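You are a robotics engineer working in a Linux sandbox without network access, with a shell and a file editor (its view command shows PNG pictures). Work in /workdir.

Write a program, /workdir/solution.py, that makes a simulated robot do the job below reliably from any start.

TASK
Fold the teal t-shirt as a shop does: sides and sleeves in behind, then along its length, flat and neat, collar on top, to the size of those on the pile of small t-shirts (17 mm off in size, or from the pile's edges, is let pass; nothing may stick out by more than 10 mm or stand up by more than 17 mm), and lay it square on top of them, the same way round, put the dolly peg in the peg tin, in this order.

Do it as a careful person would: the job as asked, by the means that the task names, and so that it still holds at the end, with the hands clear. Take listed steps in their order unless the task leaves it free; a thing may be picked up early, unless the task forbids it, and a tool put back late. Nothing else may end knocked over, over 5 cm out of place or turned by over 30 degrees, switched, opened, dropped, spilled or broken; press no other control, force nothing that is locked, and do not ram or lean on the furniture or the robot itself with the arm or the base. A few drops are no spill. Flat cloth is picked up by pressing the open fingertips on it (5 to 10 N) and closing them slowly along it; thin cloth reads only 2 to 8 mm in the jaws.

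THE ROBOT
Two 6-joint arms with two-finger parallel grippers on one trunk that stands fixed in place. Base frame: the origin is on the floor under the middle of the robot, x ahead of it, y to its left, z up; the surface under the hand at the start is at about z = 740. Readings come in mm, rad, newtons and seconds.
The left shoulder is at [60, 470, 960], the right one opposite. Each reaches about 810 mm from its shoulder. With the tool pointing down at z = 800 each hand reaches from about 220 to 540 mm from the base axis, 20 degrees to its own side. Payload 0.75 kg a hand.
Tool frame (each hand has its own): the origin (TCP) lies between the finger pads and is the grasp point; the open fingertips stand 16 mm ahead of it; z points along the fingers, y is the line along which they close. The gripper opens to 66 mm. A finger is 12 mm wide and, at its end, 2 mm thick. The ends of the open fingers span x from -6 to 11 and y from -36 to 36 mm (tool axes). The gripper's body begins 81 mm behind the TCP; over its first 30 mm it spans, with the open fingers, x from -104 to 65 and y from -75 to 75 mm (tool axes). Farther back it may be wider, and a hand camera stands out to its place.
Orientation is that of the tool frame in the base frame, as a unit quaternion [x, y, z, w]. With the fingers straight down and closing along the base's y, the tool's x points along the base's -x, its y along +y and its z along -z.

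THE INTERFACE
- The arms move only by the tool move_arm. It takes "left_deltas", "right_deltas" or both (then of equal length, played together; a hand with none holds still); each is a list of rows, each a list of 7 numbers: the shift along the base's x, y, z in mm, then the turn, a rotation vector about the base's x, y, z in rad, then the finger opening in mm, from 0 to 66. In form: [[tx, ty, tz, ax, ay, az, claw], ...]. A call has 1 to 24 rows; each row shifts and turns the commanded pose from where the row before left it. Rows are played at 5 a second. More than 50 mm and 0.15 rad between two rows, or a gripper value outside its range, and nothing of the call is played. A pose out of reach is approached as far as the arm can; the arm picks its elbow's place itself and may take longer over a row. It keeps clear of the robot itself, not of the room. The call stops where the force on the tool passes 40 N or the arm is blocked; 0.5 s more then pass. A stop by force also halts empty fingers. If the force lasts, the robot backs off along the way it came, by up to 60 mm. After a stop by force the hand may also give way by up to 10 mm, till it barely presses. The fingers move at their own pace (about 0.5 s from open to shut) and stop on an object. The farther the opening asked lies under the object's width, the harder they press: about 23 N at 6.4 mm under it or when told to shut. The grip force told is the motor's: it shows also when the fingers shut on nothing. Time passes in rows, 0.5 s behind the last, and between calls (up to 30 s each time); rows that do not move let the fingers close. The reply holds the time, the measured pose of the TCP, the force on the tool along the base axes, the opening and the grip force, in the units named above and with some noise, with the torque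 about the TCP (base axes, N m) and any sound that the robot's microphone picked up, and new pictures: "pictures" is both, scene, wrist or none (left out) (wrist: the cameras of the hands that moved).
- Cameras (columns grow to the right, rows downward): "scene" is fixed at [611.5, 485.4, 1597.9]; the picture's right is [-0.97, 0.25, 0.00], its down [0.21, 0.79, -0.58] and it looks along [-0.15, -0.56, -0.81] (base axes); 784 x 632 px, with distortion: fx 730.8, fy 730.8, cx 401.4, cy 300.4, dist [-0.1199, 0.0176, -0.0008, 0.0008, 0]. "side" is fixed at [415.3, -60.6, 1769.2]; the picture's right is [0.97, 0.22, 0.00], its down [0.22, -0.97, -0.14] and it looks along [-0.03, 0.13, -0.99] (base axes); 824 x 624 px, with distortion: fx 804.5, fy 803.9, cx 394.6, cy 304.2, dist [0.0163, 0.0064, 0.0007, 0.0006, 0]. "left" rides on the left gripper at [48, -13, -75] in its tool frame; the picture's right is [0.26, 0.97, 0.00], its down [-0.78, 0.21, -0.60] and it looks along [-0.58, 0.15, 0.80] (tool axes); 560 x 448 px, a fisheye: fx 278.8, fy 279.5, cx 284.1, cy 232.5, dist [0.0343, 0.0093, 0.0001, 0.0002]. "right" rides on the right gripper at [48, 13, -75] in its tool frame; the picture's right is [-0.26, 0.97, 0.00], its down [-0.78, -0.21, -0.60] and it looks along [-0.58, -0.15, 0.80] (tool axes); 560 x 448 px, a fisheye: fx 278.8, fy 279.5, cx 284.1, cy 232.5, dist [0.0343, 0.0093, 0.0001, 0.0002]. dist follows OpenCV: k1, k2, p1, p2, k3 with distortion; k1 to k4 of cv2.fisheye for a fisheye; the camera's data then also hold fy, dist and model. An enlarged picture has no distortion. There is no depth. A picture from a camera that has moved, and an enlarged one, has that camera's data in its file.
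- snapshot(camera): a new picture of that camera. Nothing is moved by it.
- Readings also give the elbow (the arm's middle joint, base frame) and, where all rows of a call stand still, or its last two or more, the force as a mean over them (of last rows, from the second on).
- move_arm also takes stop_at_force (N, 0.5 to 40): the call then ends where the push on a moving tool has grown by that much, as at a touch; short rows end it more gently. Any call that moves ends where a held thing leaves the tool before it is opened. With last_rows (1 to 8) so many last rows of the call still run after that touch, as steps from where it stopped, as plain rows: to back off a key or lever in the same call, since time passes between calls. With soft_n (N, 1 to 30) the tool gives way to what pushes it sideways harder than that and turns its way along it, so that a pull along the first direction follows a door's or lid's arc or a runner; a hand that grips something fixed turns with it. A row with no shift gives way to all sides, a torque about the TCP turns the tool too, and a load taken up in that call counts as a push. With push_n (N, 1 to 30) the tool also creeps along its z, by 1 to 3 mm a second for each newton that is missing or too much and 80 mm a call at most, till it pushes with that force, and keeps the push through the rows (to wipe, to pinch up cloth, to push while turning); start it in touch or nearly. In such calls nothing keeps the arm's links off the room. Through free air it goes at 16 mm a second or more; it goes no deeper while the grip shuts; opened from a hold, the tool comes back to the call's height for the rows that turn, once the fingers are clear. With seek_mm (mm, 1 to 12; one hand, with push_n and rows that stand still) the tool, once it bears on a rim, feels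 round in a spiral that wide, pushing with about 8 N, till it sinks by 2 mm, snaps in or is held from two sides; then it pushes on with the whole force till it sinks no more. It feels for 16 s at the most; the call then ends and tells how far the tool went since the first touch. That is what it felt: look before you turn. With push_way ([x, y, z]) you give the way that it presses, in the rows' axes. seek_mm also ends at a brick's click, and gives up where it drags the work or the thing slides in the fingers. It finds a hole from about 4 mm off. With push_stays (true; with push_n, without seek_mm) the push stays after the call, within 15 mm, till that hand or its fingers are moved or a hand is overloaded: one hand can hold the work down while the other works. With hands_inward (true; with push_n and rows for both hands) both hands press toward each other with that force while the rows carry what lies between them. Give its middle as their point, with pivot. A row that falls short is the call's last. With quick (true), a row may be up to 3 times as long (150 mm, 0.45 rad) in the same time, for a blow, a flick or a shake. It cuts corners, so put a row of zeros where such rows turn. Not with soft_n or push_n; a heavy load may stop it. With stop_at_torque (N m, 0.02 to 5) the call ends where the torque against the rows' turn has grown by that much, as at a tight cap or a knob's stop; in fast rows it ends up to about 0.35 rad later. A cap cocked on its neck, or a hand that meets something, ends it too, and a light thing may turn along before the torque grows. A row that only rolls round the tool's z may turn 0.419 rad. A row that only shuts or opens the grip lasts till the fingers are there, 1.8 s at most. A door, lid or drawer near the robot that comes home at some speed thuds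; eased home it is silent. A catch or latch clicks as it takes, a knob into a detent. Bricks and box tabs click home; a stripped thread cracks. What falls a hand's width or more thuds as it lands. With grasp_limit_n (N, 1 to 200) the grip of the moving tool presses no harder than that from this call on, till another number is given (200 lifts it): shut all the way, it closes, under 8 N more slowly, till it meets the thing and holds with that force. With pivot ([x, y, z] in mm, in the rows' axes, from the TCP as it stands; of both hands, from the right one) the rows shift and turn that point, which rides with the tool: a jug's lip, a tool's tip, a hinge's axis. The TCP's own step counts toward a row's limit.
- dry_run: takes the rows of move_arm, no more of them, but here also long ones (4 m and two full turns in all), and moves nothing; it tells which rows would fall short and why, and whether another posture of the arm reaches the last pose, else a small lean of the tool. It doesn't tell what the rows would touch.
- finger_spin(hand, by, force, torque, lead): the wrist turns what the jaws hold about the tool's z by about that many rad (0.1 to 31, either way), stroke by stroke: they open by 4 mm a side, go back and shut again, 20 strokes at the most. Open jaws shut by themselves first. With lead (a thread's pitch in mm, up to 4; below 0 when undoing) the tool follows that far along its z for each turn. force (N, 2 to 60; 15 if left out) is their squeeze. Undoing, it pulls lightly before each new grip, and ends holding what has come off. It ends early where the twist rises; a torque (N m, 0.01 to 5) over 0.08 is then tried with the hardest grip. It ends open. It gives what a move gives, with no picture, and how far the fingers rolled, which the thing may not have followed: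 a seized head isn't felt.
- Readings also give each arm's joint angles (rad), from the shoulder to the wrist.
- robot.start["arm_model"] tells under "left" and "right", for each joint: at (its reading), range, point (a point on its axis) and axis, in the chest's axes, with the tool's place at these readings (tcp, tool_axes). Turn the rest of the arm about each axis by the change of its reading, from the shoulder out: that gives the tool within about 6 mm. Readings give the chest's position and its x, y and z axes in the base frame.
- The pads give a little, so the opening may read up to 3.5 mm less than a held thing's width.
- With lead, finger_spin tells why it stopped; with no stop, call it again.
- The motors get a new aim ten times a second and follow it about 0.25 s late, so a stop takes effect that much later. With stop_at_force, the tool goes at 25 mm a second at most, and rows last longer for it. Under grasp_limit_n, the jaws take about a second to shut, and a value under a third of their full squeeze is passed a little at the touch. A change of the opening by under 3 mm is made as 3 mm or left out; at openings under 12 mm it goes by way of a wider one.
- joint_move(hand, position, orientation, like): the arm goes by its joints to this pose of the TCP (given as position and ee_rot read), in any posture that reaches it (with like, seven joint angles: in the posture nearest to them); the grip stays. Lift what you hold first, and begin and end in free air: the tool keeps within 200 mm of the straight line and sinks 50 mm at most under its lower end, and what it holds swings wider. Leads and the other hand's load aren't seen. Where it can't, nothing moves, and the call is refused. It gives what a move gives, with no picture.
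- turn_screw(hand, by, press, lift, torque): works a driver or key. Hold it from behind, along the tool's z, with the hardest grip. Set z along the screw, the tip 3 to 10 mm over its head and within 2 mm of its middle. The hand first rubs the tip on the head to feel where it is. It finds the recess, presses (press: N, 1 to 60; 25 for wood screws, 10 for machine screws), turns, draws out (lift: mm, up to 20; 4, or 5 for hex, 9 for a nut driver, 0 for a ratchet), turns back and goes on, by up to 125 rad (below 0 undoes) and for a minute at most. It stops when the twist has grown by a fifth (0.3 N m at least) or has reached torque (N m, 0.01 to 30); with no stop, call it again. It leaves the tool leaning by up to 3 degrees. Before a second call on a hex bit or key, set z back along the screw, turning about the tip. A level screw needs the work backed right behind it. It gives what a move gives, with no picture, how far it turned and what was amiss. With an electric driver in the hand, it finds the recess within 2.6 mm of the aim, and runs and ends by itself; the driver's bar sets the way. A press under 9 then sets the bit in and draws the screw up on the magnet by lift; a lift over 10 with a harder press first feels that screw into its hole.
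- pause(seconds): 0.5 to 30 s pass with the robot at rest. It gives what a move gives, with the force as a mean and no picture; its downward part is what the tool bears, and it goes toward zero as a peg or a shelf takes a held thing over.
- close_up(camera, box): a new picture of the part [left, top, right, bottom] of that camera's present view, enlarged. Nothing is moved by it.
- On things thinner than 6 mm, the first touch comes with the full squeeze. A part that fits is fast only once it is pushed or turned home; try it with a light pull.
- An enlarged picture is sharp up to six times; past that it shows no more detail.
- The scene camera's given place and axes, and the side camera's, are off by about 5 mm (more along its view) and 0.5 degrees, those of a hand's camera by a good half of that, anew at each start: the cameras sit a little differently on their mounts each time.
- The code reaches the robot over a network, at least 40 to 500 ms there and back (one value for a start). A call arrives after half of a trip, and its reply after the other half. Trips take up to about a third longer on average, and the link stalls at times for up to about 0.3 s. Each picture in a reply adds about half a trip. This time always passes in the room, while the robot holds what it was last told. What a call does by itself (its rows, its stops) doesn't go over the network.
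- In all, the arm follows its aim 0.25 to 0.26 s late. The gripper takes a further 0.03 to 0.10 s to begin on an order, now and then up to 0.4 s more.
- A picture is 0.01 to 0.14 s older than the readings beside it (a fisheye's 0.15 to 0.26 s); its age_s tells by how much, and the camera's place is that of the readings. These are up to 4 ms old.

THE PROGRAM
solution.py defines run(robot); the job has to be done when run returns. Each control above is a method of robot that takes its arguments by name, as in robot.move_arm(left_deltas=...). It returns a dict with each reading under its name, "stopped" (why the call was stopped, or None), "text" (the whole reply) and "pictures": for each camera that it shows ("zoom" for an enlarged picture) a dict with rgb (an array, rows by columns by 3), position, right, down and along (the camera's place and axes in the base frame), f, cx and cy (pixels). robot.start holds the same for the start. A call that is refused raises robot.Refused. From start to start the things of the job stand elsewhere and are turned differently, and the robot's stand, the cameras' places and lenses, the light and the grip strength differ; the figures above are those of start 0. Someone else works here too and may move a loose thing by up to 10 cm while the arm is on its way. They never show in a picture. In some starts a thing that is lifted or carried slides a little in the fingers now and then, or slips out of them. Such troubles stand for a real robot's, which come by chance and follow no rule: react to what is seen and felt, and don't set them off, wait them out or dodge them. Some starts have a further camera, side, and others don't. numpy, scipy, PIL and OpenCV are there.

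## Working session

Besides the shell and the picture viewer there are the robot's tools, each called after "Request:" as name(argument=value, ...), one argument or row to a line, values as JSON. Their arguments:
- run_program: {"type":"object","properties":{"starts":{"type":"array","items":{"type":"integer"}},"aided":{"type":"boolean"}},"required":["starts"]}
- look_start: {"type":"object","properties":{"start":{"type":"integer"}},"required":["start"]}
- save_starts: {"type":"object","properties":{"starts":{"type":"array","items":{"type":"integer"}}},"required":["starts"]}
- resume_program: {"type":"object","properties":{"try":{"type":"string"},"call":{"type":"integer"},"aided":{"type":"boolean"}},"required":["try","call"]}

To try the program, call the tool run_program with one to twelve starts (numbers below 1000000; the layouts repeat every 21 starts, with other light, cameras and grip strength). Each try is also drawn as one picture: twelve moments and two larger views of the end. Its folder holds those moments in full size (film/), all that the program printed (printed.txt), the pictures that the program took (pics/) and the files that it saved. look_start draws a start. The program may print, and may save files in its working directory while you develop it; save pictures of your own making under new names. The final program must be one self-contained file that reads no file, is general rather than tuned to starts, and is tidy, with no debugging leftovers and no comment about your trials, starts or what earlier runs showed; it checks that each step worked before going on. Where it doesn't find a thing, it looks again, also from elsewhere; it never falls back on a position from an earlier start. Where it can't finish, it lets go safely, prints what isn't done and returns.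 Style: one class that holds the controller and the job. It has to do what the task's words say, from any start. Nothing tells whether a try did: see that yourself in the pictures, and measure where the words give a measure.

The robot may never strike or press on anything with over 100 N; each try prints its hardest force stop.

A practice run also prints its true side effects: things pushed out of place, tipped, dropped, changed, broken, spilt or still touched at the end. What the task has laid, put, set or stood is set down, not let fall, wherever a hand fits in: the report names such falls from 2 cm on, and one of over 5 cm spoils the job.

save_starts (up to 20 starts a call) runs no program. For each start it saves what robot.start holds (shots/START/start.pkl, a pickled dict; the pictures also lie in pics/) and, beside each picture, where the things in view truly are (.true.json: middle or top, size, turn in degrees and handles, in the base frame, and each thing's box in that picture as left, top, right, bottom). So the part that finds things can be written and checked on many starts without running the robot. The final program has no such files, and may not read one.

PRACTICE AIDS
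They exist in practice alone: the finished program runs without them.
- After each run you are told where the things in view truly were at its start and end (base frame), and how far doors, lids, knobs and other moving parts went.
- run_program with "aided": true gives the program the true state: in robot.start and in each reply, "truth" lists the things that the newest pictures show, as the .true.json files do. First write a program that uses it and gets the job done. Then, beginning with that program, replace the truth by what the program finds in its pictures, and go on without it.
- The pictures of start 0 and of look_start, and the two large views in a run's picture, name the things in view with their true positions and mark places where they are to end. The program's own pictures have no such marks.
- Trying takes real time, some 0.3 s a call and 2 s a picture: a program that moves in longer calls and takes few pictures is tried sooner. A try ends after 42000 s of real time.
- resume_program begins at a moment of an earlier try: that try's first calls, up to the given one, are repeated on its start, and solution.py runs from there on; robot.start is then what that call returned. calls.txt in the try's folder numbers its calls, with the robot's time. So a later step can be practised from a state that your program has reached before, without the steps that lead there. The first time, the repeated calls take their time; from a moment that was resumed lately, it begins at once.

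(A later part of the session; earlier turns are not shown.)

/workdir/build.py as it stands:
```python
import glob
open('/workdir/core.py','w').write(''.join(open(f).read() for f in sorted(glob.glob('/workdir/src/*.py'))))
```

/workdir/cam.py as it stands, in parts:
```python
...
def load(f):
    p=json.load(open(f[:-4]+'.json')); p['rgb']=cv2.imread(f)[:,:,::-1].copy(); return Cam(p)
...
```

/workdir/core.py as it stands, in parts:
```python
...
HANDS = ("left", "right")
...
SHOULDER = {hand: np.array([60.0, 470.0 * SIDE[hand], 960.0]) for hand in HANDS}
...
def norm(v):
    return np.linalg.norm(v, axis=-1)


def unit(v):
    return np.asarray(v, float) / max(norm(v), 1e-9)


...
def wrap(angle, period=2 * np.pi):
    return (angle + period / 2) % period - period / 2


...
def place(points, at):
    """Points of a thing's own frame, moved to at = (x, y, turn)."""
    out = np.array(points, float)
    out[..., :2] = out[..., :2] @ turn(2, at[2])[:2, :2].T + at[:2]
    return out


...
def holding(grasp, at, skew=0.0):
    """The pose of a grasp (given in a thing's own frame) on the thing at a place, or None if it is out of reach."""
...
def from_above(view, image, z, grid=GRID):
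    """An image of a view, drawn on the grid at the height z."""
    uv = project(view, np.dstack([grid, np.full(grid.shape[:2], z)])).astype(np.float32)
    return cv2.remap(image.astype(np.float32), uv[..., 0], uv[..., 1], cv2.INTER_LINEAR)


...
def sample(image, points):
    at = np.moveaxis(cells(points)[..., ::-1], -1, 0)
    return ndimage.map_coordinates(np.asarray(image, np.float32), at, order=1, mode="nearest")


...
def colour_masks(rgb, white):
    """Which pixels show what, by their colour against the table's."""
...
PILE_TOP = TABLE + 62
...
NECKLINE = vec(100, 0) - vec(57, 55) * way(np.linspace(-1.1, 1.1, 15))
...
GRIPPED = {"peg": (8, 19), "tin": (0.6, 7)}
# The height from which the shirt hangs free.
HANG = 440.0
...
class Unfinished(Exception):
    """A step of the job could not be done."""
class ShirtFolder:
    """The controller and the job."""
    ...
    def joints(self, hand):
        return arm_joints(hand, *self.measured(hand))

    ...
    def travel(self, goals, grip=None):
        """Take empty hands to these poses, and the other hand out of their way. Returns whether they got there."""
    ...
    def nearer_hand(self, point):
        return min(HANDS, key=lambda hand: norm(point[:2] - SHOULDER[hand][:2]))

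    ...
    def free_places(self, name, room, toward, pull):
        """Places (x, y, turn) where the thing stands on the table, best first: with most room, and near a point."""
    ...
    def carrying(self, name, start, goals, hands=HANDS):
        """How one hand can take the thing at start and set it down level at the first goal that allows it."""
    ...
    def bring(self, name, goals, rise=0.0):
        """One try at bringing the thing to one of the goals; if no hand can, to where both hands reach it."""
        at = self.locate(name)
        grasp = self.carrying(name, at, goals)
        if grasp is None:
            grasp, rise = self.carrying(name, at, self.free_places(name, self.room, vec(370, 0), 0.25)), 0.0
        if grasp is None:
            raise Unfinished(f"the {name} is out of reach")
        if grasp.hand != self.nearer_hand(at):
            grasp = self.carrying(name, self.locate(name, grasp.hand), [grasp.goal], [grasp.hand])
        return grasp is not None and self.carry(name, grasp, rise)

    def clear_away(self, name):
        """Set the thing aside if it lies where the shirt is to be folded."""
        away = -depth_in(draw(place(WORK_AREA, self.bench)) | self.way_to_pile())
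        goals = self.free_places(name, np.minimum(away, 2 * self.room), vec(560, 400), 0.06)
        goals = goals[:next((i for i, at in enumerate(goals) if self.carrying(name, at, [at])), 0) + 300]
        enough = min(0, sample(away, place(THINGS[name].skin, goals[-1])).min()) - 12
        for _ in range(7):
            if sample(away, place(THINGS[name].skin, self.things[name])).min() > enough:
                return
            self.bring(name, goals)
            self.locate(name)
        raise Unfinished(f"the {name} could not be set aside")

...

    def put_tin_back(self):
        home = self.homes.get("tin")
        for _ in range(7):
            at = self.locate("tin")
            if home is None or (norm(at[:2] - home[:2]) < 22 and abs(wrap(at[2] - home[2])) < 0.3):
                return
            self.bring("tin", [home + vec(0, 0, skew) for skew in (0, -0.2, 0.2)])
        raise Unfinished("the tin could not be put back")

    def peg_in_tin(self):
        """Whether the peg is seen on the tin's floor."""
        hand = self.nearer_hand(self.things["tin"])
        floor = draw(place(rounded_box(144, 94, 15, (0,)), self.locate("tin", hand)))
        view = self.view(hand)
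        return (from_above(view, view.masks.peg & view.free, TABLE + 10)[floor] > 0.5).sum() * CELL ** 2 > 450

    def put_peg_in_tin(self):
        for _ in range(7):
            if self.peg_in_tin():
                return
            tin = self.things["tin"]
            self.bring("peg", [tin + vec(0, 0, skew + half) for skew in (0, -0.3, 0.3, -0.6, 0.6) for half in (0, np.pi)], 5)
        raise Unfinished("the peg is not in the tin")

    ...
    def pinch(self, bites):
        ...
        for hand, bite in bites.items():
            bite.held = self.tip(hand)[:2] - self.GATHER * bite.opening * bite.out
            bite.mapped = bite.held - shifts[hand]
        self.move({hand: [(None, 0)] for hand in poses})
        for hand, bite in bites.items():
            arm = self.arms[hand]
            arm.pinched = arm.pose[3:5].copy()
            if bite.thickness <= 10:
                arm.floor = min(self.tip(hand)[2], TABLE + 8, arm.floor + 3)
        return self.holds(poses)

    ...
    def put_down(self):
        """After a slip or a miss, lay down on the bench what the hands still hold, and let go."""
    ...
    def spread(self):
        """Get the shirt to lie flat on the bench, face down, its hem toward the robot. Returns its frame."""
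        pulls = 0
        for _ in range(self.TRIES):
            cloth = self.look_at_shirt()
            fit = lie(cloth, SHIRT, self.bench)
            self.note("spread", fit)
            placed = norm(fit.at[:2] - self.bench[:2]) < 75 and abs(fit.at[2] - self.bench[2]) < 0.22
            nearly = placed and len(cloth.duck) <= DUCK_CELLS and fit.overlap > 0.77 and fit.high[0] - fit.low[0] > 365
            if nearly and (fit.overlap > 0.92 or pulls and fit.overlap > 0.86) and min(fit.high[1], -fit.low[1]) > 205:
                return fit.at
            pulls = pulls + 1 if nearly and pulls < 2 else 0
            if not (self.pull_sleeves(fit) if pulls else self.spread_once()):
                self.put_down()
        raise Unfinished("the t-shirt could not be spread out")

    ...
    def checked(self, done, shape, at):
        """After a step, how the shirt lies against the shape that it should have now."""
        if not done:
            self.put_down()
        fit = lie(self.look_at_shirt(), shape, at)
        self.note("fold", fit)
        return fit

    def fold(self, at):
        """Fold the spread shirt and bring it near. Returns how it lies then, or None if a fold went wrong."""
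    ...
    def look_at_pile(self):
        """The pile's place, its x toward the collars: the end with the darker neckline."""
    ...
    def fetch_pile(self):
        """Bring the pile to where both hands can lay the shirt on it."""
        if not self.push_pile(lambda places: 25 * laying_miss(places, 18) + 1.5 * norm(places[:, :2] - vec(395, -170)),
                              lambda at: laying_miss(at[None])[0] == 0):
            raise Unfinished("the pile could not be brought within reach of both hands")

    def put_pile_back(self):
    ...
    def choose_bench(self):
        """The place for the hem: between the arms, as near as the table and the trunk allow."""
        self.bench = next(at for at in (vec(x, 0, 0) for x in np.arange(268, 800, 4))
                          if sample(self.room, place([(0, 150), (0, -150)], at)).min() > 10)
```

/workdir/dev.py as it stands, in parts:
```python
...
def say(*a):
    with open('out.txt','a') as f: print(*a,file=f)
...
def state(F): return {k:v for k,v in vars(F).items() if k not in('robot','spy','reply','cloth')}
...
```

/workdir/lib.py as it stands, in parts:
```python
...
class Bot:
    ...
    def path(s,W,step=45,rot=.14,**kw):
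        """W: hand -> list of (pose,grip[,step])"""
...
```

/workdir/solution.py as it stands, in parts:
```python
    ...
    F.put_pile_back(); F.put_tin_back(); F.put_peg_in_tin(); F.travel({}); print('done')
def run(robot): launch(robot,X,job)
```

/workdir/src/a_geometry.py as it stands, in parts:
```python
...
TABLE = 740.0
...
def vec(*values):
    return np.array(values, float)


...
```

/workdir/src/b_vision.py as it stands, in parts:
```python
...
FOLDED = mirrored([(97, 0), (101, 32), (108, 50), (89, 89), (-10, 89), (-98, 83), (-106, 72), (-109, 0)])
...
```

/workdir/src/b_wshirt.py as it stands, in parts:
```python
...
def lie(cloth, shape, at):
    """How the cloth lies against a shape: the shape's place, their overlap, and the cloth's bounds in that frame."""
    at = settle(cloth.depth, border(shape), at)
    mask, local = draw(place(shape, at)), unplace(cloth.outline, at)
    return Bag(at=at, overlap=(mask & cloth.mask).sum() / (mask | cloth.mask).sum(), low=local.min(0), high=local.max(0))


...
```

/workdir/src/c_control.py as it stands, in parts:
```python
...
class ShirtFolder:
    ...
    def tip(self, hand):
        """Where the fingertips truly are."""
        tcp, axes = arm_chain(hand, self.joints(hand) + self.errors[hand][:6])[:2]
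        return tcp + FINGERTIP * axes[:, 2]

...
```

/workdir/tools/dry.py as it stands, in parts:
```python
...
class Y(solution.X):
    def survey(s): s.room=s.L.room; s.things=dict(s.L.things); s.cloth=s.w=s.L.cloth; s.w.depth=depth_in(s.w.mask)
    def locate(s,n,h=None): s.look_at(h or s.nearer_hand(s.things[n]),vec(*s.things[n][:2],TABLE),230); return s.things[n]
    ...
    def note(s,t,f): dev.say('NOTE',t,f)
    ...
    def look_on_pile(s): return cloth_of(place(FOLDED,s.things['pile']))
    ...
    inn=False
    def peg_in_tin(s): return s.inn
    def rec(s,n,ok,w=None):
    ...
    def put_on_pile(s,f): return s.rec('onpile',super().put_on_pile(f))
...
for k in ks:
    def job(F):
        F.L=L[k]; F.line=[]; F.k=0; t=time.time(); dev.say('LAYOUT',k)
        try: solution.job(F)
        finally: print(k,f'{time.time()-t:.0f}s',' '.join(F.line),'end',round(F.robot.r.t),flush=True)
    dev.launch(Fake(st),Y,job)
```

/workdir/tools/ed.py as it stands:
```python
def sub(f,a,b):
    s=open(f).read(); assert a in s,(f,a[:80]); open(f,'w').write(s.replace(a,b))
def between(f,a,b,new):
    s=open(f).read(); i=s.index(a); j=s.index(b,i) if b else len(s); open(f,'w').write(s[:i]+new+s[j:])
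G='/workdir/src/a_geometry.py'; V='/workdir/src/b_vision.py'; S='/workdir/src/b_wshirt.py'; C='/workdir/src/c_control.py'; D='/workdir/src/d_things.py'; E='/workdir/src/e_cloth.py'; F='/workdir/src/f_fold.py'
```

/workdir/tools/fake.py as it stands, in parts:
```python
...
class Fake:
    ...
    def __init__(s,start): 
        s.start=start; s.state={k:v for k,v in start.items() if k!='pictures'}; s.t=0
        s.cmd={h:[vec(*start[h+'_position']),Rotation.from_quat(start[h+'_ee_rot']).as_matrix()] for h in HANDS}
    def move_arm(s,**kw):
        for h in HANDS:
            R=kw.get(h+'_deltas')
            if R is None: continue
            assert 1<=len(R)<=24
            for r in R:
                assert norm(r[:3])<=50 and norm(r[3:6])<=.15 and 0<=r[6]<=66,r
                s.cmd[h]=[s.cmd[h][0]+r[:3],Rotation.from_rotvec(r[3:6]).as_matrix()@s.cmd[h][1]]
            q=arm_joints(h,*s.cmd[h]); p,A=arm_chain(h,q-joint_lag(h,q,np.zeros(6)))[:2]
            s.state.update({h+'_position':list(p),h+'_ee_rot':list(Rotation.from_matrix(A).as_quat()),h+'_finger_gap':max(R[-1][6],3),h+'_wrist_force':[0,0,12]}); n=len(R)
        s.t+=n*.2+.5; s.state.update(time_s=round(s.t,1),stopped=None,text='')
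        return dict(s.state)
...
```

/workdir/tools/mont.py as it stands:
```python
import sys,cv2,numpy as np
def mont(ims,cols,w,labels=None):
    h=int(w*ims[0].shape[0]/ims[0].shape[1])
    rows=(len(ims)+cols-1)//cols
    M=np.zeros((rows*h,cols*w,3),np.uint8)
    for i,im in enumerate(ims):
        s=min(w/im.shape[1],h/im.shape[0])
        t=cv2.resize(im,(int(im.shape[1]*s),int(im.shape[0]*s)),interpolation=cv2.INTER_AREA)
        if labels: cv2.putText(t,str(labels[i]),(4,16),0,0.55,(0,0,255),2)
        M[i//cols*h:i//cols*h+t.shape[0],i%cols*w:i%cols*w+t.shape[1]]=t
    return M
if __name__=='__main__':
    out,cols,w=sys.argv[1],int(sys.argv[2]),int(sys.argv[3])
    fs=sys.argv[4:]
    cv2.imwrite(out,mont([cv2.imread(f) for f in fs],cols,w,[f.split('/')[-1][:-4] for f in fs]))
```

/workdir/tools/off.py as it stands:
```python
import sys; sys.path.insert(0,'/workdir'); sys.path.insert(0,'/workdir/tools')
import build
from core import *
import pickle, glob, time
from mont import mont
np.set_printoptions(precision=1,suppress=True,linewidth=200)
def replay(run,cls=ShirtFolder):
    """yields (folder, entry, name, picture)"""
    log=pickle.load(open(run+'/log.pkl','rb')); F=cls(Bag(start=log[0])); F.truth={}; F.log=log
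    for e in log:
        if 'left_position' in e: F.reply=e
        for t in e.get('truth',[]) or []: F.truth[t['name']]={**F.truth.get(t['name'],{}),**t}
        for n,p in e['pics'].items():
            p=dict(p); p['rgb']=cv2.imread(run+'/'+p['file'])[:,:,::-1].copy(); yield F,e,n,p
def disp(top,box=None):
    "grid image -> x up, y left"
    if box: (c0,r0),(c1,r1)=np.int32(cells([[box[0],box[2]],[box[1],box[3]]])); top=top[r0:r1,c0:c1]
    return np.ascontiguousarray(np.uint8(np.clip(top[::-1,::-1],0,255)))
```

```bash
cd /workdir && timeout 500 python tools/dry.py 0 2>&1 | cut -c1-300 | tail -3; grep -n "things" /tmp/fk/out.txt | cut -c1-300; tail -50 /tmp/fk/out.txt | cut -c1-170
```

```text
    raise Unfinished("the peg is not in the tin")
core.Unfinished: the peg is not in the tin

2:things {'tin': array([667.5, 120.1,   3.1]), 'peg': array([372.9, -13.5,   2.2]), 'pile': array([ 526.7, -534.8,    0.5])} bench [292.   0.   0.]
#144 look_from/travel t=343.4 real=0 l:[366.  20. 986.] t0.1 e=[-1.  1. 17.] Fz=12 g=66.0
#145 carry/travel t=345.7 real=0 l:[377.   4. 752.] t0.0 e=[ -3.   4. -11.] Fz=12 g=36.0
#146 bring/carry t=347.0 real=0 l:[379.   0. 712.] t0.0 e=[-1.  0. -6.] Fz=12 g=3
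#147 bring/carry t=347.9 real=0 l:[382.  -4. 750.] t0.0 e=[ 2. -4. 19.] Fz=12 g=3
#148 carry/let_go t=348.8 real=0 l:[379.   0. 712.] t0.0 e=[-1.  0. -6.] Fz=12 g=3
#149 carry/let_go t=350.1 real=0 l:[384.  -7. 805.] t0.0 e=[ 4. -7. 23.] Fz=12 g=25.0
#150 look_from/travel t=352.2 real=0 l:[367.  19. 985.] t0.1 e=[-0.  0. 16.] Fz=12 g=66.0
#151 carry/travel t=354.5 real=0 l:[377.   3. 751.] t0.0 e=[ -3.   3. -11.] Fz=12 g=36.0
#152 bring/carry t=355.8 real=0 l:[380.  -0. 711.] t0.0 e=[-0. -0. -6.] Fz=12 g=3
#153 bring/carry t=356.7 real=0 l:[383.  -5. 749.] t0.0 e=[ 3. -5. 18.] Fz=12 g=3
#154 carry/let_go t=357.6 real=0 l:[380.  -0. 711.] t0.0 e=[-0. -0. -6.] Fz=12 g=3
#155 carry/let_go t=358.9 real=0 l:[385.  -7. 804.] t0.0 e=[ 5. -7. 22.] Fz=12 g=25.0
#156 look_from/travel t=361.0 real=0 l:[367.  19. 984.] t0.1 e=[-0.  0. 15.] Fz=12 g=66.0
#157 carry/travel t=363.3 real=0 l:[378.   3. 750.] t0.0 e=[ -2.   3. -12.] Fz=12 g=36.0
#158 bring/carry t=364.6 real=0 l:[380.  -0. 710.] t0.0 e=[-0. -0. -7.] Fz=12 g=3
#159 bring/carry t=365.5 real=0 l:[383.  -5. 749.] t0.0 e=[ 3. -5. 18.] Fz=12 g=3
#160 carry/let_go t=366.4 real=0 l:[380.  -0. 710.] t0.0 e=[-0. -0. -7.] Fz=12 g=3
#161 carry/let_go t=367.7 real=0 l:[385.  -8. 804.] t0.0 e=[ 5. -8. 22.] Fz=12 g=25.0
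#162 look_from/travel t=369.8 real=0 l:[367.  19. 984.] t0.1 e=[ 0. -0. 15.] Fz=12 g=66.0
#163 carry/travel t=372.1 real=0 l:[378.   2. 750.] t0.0 e=[ -2.   2. -12.] Fz=12 g=36.0
#164 bring/carry t=373.4 real=0 l:[380.  -1. 710.] t0.0 e=[ 0. -1. -7.] Fz=12 g=3
#165 bring/carry t=374.3 real=0 l:[383.  -5. 748.] t0.0 e=[ 3. -5. 17.] Fz=12 g=3
#166 carry/let_go t=375.2 real=0 l:[380.  -1. 710.] t0.0 e=[ 0. -1. -7.] Fz=12 g=3
#167 carry/let_go t=376.5 real=0 l:[385.  -8. 804.] t0.0 e=[ 5. -8. 21.] Fz=12 g=25.0
#168 look_from/travel t=378.6 real=0 l:[368.  18. 983.] t0.1 e=[ 0. -1. 15.] Fz=12 g=66.0
#169 carry/travel t=380.9 real=0 l:[378.   2. 750.] t0.0 e=[ -2.   2. -13.] Fz=12 g=36.0
#170 bring/carry t=382.2 real=0 l:[380.  -1. 710.] t0.0 e=[ 0. -1. -7.] Fz=12 g=3
#171 bring/carry t=383.1 real=0 l:[384.  -6. 748.] t0.0 e=[ 4. -6. 17.] Fz=12 g=3
#172 carry/let_go t=384.0 real=0 l:[380.  -1. 710.] t0.0 e=[ 0. -1. -7.] Fz=12 g=3
#173 carry/let_go t=385.3 real=0 l:[385.  -8. 803.] t0.0 e=[ 5. -8. 21.] Fz=12 g=25.0
#174 look_from/travel t=387.4 real=0 l:[368.  18. 983.] t0.1 e=[ 1. -1. 14.] Fz=12 g=66.0
#175 carry/travel t=389.7 real=0 l:[378.   2. 749.] t0.0 e=[ -2.   2. -13.] Fz=12 g=36.0
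#176 bring/carry t=391.0 real=0 l:[381.  -1. 710.] t0.0 e=[ 1. -1. -7.] Fz=12 g=3
#177 bring/carry t=391.9 real=0 l:[384.  -6. 748.] t0.0 e=[ 4. -6. 17.] Fz=12 g=3
#178 carry/let_go t=392.8 real=0 l:[381.  -1. 710.] t0.0 e=[ 1. -1. -7.] Fz=12 g=3
#179 carry/let_go t=394.1 real=0 l:[386.  -8. 803.] t0.0 e=[ 6. -8. 21.] Fz=12 g=25.0
Traceback (most recent call last):
  File "/workdir/dev.py", line 35, in launch
    try: job(F)
         ~~~^^^
  File "/workdir/tools/dry.py", line 40, in job
    try: solution.job(F)
         ~~~~~~~~~~~~^^^
  File "/workdir/solution.py", line 25, in job
    F.put_pile_back(); F.put_tin_back(); F.put_peg_in_tin(); F.travel({}); print('done')
                                         ~~~~~~~~~~~~~~~~^^
  File "/workdir/core.py", line 1010, in put_peg_in_tin
    raise Unfinished("the peg is not in the tin")
core.Unfinished: the peg is not in the tin
```

```bash
cd /workdir && python - <<'EOF'
import sys; sys.path.insert(0,'tools')
from ed import *
sub(D,'''            grasp, rise = self.carrying(name, at, self.free_places(name, self.room, vec(370, 0), 0.25)), 0.0
''','''            relays = self.free_places(name, self.room, vec(370, 0), 0.25)[:300]
            grasp, rise = self.carrying(name, at, (relay for relay in relays if self.carrying(name, relay, goals[:20]))), 0.0
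''')
sub(D,'''        goals = goals[:next((i for i, at in enumerate(goals) if self.carrying(name, at, [at])), 0) + 300]
''','''        goals = goals[next((i for i, at in enumerate(goals) if self.carrying(name, at, [at])), 0):][:300]
''')
sub(E,'''arm.floor = min(self.tip(hand)[2], TABLE + 8, arm.floor + 3)''','''arm.floor = np.clip(self.tip(hand)[2], TABLE - 2, min(TABLE + 8, arm.floor + 3))''')
sub(E,'''(fit.overlap > 0.92 or pulls and fit.overlap > 0.86)''','''(fit.overlap > 0.92 or pulls and fit.overlap > 0.82)''')
sub('tools/fake.py','''            s.state.update({h+'_position\'''','''            under=max(745-p[2]-16*A[2,2],0); p=p+vec(0,0,under)
            s.state.update({h+'_position\'''')
sub('tools/fake.py','[0,0,12]','[0,0,3+under*1.2]')
EOF
(timeout 570 python tools/dry.py 0 4 5 6 7 8 9 10 11 12 2>&1 | cut -c1-330 | grep -v "^done" > /tmp/d1.txt &
sleep 2; sed 's#/tmp/fk#/tmp/fk2#g' tools/dry.py > tools/dry2.py; timeout 560 python tools/dry2.py 13 14 15 16 17 18 19 20 2>&1 | cut -c1-330 | grep -v "^done" > /tmp/d2.txt; wait); cat /tmp/d1.txt /tmp/d2.txt
```

```text
0 14s lay@61 lay@98 side@119 side@136 hem@171 slide@187 push@211 push@230 onpile@259 push@269 push@281 push@300 push@311 end 329
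.3, -0.6, 0.6) for half in (0, np.pi)], 5)
    ~~~~~~~~~~^^^^^^^^^^^^^^^^^^^^^^^^^^^^^^^^^^^^^^^^^^^^^^^^^^^^^^^^^^^^^^^^^^^^^^^^^^^^^^^^^^^^^^^^^^^^^^^^^^^^^^^
  File "/workdir/core.py", line 966, in bring
    raise Unfinished(f"the {name} is out of reach")
core.Unfinished: the peg is out of reach

4 7s lay@62 lay@101 side@122 side@139 hem@173 slide@187 push@209 push@228 push@238 onpile@263 push@277 push@297 push@309 end 345
5 8s lay@63 lay@102 side@123 side@140 hem@173 slide@188 push@217 push@234 push@250 onpile@279 push@300 push@315 push@327 end 357
6 10s lay@58 lay@96 side@117 side@134 hem@168 slide@182 push@204 push@224 onpile@253 push@268 push@288 end 306
.3, -0.6, 0.6) for half in (0, np.pi)], 5)
    ~~~~~~~~~~^^^^^^^^^^^^^^^^^^^^^^^^^^^^^^^^^^^^^^^^^^^^^^^^^^^^^^^^^^^^^^^^^^^^^^^^^^^^^^^^^^^^^^^^^^^^^^^^^^^^^^^
  File "/workdir/core.py", line 966, in bring
    raise Unfinished(f"the {name} is out of reach")
core.Unfinished: the peg is out of reach

7 7s lay@62 lay@100 side@121 side@138 hem@172 slide@187 push@213 push@233 push@244 onpile@268 push@285 push@299 push@312 end 349
8 8s lay@59 lay@97 side@118 side@135 hem@169 slide@185 push@215 push@237 push@247 onpile@272 push@289 push@311 push@321 end 352
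9 5s drag@44 lay@82 lay@121 side@142 side@159 hem@192 slide@207 push@235 push@256 onpile@286 push@300 push@318 end 350
10 8s lay@62 lay@100 side@122 side@138 hem@172 slide@187 push@206 push@223 push@235 onpile@259 push@277 push@288 push@303 end 335
11 6s lay@61 lay@99 side@120 side@137 hem@171 slide@186 push@205 push@223 onpile@253 push@274 push@288 push@298 end 331
12 7s lay@52 lay@91 side@112 side@129 hem@163 slide@178 push@202 push@214 push@231 onpile@260 push@276 push@292 push@303 end 335
13 4s lay@50 lay@86 side FAIL@96 side FAIL@97 hem@129 slide FAIL@134 end 139
~~~~^^^
  File "/workdir/solution.py", line 20, in job
    F.fetch_pile()
    ~~~~~~~~~~~~^^
  File "/workdir/core.py", line 1409, in fetch_pile
    raise Unfinished("the pile could not be brought within reach of both hands")
core.Unfinished: the pile could not be brought within reach of both hands

14 8s drag@50 lay@89 lay@127 side@148 side@165 hem@199 slide@214 push@236 push@255 push@265 onpile@289 push@304 push@324 push@335 end 368
15 7s lay@64 lay@103 side@124 side@141 hem@175 slide@189 push@211 push@230 push@240 onpile@265 push@284 push@299 push@310 end 345
16 11s drag@53 lay@90 lay@128 side@150 side@166 hem@200 slide@215 push@245 push@267 push@279 onpile@303 push@323 push@339 push@351 end 384
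17 8s drag@46 lay@82 lay@121 side@142 side@158 hem@193 slide@209 push@231 push@252 push@273 onpile@303 push@319 push@331 push@347 end 378
18 9s lay@66 lay@104 side@125 side@142 hem@176 slide@190 push@207 push@222 push@236 onpile@260 push@274 push@292 push@306 end 338
19 5s lay@63 lay@101 side@123 side@139 hem@173 slide@188 push@211 push@232 onpile@261 push@276 push@295 end 328
20 11s drag@46 lay@84 lay@122 side@143 side@160 hem@193 slide@208 push@224 push@239 push@258 push@270 onpile@296 push@310 push@326 push@338 end 385
```

```bash
cd /workdir && cat > /tmp/q.py <<'EOF'
import sys; sys.path.insert(0,'/workdir/tools')
from off import *
L=pickle.load(open('layouts.pkl','rb')); st=pickle.load(open('shots/0/start.pkl','rb'))
for k,s in L.items():
    F=ShirtFolder(Bag(start=st)); F.room=s.room; F.things=dict(s.things); tin=s.things['tin']
    goals=[tin + vec(0, 0, skew + half) for skew in (0, -0.3, 0.3, -0.6, 0.6) for half in (0, np.pi)]
    o={}
    for h in HANDS:
        ts=[round(t,2) for t in np.arange(0,.85,.05) if any(holding(Bag(hand=h,tip=vec(0,0,TABLE+2),heading=0,tilt=t),g) is not None for g in goals)]
        o[h]=(int(norm(tin[:2]-SHOULDER[h][:2])),float(min(ts)) if ts else None, float(max(ts)) if ts else None)
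    print(k,tin[:2].round(),round(np.degrees(wrap(tin[2],np.pi))),s.things['peg'][:2].round(),o)
EOF
python /tmp/q.py
```

```text
0 [668. 120.] -5 [373. -13.] {'left': (701, None, None), 'right': (846, None, None)}
1 [543. -46.] -19 [ 320. -198.] {'left': (706, None, None), 'right': (642, 0.4, 0.8)}
2 [474. -37.] 0 [285.  24.] {'left': (654, 0.45, 0.8), 'right': (599, 0.15, 0.8)}
3 [482. 104.] -46 [489. -51.] {'left': (558, 0.0, 0.8), 'right': (712, None, None)}
4 [405. 161.] 29 [240.  80.] {'left': (463, 0.0, 0.8), 'right': (719, None, None)}
5 [475. 115.] 2 [329.  32.] {'left': (546, 0.0, 0.8), 'right': (717, None, None)}
6 [656. 102.] -23 [293.  23.] {'left': (699, None, None), 'right': (826, None, None)}
7 [586. 202.] -14 [337. 139.] {'left': (589, 0.1, 0.8), 'right': (853, None, None)}
8 [552. 131.] 11 [347.  37.] {'left': (597, 0.1, 0.8), 'right': (776, None, None)}
9 [565.  56.] 34 [411. 149.] {'left': (652, 0.65, 0.8), 'right': (729, None, None)}
10 [545.  60.] 26 [352. 101.] {'left': (635, 0.4, 0.8), 'right': (718, None, None)}
11 [490.  85.] -18 [329.  35.] {'left': (576, 0.0, 0.8), 'right': (702, None, None)}
12 [579. 231.] 3 [338. 233.] {'left': (571, 0.0, 0.8), 'right': (871, None, None)}
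13 [290. 257.] 26 [242.  95.] {'left': (314, 0.0, 0.8), 'right': (762, None, None)}
14 [474.   8.] 6 [298. -87.] {'left': (620, 0.25, 0.8), 'right': (632, 0.3, 0.8)}
15 [565. 150.] 31 [280. 101.] {'left': (598, 0.15, 0.8), 'right': (799, None, None)}
16 [560.  17.] 11 [337. -76.] {'left': (674, 0.6, 0.8), 'right': (697, None, None)}
17 [553.  51.] 1 [366. 104.] {'left': (646, 0.4, 0.8), 'right': (716, None, None)}
18 [429. 152.] 5 [294.  41.] {'left': (487, 0.0, 0.8), 'right': (723, None, None)}
19 [503. 176.] 4 [320.  69.] {'left': (531, 0.0, 0.8), 'right': (783, None, None)}
20 [ 595. -131.] 16 [413.  24.] {'left': (803, None, None), 'right': (633, 0.3, 0.8)}
```

```bash
cd /workdir && python - <<'EOF'
import pickle,sys; sys.path.insert(0,'tools')
from off import *
st=pickle.load(open('shots/0/start.pkl','rb'))
for j in st['arm_model']['left']['joints'] if 'joints' in st['arm_model']['left'] else st['arm_model']['left'].items(): print(j)
F=ShirtFolder(Bag(start=st)); print(F.joints('left').round(3).tolist(),st['left_joint angles'])
EOF
grep -n "q\[1\]" src_old13/a_geometry.py
```

```text
('at', [0.93148, 0.42638, 0.0, 1.27741, 0.00209, 1.45176, 0.92852])
('range', [[-3.05433, 3.05433], [-1.81514, 1.22173], [0.0, 0.0], [0.03491, 3.10669], [-3.05433, 3.05433], [-1.8326, 2.19911], [-3.05433, 3.05433]])
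('point', [[60.0, 470.0, -48.1], [60.0, 470.0, 0.0], [60.0, 470.0, 0.0], [166.4, 326.9, 248.5], [284.7, 167.9, 222.0], [343.8, 88.3, 208.7], [342.8, 89.4, 104.0]])
('axis', [[0.0, 0.0, -1.0], [0.8025, 0.5967, 0.0], [0.0, 0.0, 0.0], [0.8025, 0.5967, 0.0], [-0.5914, 0.7954, 0.1326], [0.8023, 0.5969, -0.0021], [0.01, -0.0099, 0.9999]])
('slides', [False, False, False, False, False, False, False])
('tcp', [341.9, 90.3, 9.0])
('tool_axes', [[-1.0, 0.0017, 0.0093], [0.0018, 0.9999, 0.0099], [-0.0092, 0.0099, -0.9999]])
[-0.932, -0.948, 1.082, -0.0, 1.45, -0.93] [0.932, 0.426, 0.0, 1.278, 0.002, 1.452, 0.929]
129:    if not (bend < q[2] < 2.7 and -3.0 < q[1] < -0.3 and abs(q[3]) < 1.9 and 0.25 < q[4] < 2.05 and abs(q[5]) < 2.9):
```

```bash
cd /workdir && python - <<'EOF'
import sys; sys.path.insert(0,'tools')
from ed import *
sub(G,'-3.0 < q[1] < -0.3 ','-3.0 < q[1] < -0.23 ')
between(D,'    def put_tin_back(self):','    def peg_in_tin','''    def put_tin_back(self):
        """Bring the tin back to where it stood; a little nearer if that is at the end of the arm's reach."""
        if "tin" not in self.homes:
            return
        home = self.homes["tin"]
        toward = SHOULDER[self.nearer_hand(home)][:2] - home[:2]
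        home = home + vec(*(unit(toward) * np.clip(norm(toward) - 675, 0, 20)), 0)
        for _ in range(7):
            at = self.locate("tin")
            if norm(at[:2] - home[:2]) < 20 and abs(wrap(at[2] - home[2])) < 0.3:
                return
            self.bring("tin", [home + vec(0, 0, skew) for skew in (0, -0.2, 0.2)])
        raise Unfinished("the tin could not be put back")

''')
sub(D,'''            self.bring("peg", [tin + vec(0, 0, skew + half) for skew in (0, -0.3, 0.3, -0.6, 0.6) for half in (0, np.pi)], 5)
''','''            self.bring("peg", [vec(*place(vec(0, aside), tin), tin[2] + skew + half) for aside, skew in BERTHS
                               for half in (0, np.pi)], 5)
''')
sub(C,'''# The height from which''','''# Where the peg fits into the tin: how far beside its middle, and how much turned.
BERTHS = [(0, 0), (0, -0.3), (0, 0.3), (0, -0.6), (0, 0.6), (-18, 0), (18, 0)]
# The height from which''')
EOF
python /tmp/q.py | sed -n '1p;7p'; timeout 570 python tools/dry.py 0 6 16 2>&1 | cut -c1-330
```

```text
0 [668. 120.] -5 [373. -13.] {'left': (701, 0.65, 0.8), 'right': (846, None, None)}
6 [656. 102.] -23 [293.  23.] {'left': (699, 0.65, 0.8), 'right': (826, None, None)}
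done
0 10s lay@61 lay@98 side@119 side@136 hem@170 slide@186 push@210 push@230 onpile@257 push@266 push@284 push@299 push@309 end 340
done
6 5s lay@58 lay@96 side@117 side@134 hem@168 slide@184 push@211 push@231 onpile@260 push@280 push@296 end 328
done
16 9s drag@53 lay@90 lay@128 side@150 side@166 hem@200 slide@216 push@241 push@263 push@275 onpile@299 push@316 push@332 push@343 end 375
```

```bash
cd /workdir && cat > /tmp/q2.py <<'EOF'
import sys; sys.path.insert(0,'/workdir/tools')
from off import *
data=pickle.load(open('piles.pkl','rb')); st=pickle.load(open('shots/0/start.pkl','rb')); R=[]
for d in data:
    v=d.view; v.masks=colour_masks(v.rgb,d.white); F=ShirtFolder(Bag(start=st)); F.view=lambda n:v
    F.locate=lambda n,h=None:d.truth[0]+vec(5,-4,.06)
    at=F.look_at_pile(); shade=from_above(v,v.masks.val,PILE_TOP-9)
    sc=[np.mean(sample(shade,place(NECKLINE-vec(18,0),a))-sample(shade,place(NECKLINE,a))) for a in (at,at+vec(0,0,np.pi))]
    R.append([*(at-d.truth[0])[:2],np.degrees(wrap(at[2]-d.truth[0][2])),*(100*np.array(sc))])
R=np.array(R); print(R.min(0),R.max(0),R.std(0),(R[:,3]-R[:,4]).min())
EOF
python /tmp/q2.py
```

```text
[-11.  -15.6  -0.6   1.6  -1. ] [10.7  9.9  4.1 17.9  0.8] [5.  4.9 0.7 3.7 0.4] 0.875069260597229
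```

```bash
cd /workdir && python - <<'EOF'
import sys; sys.path.insert(0,'tools')
from ed import *
between('solution.py','def job(F):','def run(robot)','''def job(F):
    F.survey(); F.choose_bench(); say('things',F.things,'bench',F.bench)
    for n in('tin','peg'): F.clear_away(n)
    try: fit=F.fold(F.spread())
    except Unfinished as e: fit=None; print(e)
    if fit is None: print('bad fold')
    F.fetch_pile()
    if fit is not None:
        fit=F.checked(True,FOLDED,fit.at)
        if not F.put_on_pile(fit): F.put_down(); print('lost'); F.checked(True,FOLDED,fit.at); return
        pile=F.things['pile']; F.note('onpile',lie(F.look_on_pile(),FOLDED,pile))
        F.loaded=True; F.cloth=None
    F.put_pile_back(); F.put_tin_back(); F.put_peg_in_tin(); F.travel({}); print('done')
''')
EOF
timeout 200 python tools/dry.py 1 | cut -c1-200
```

```text
done
1 9s drag@49 lay@88 lay@126 side@147 side@164 hem@197 slide@213 push@237 push@256 push@267 onpile@291 push@306 push@322 push@332 end 366
```

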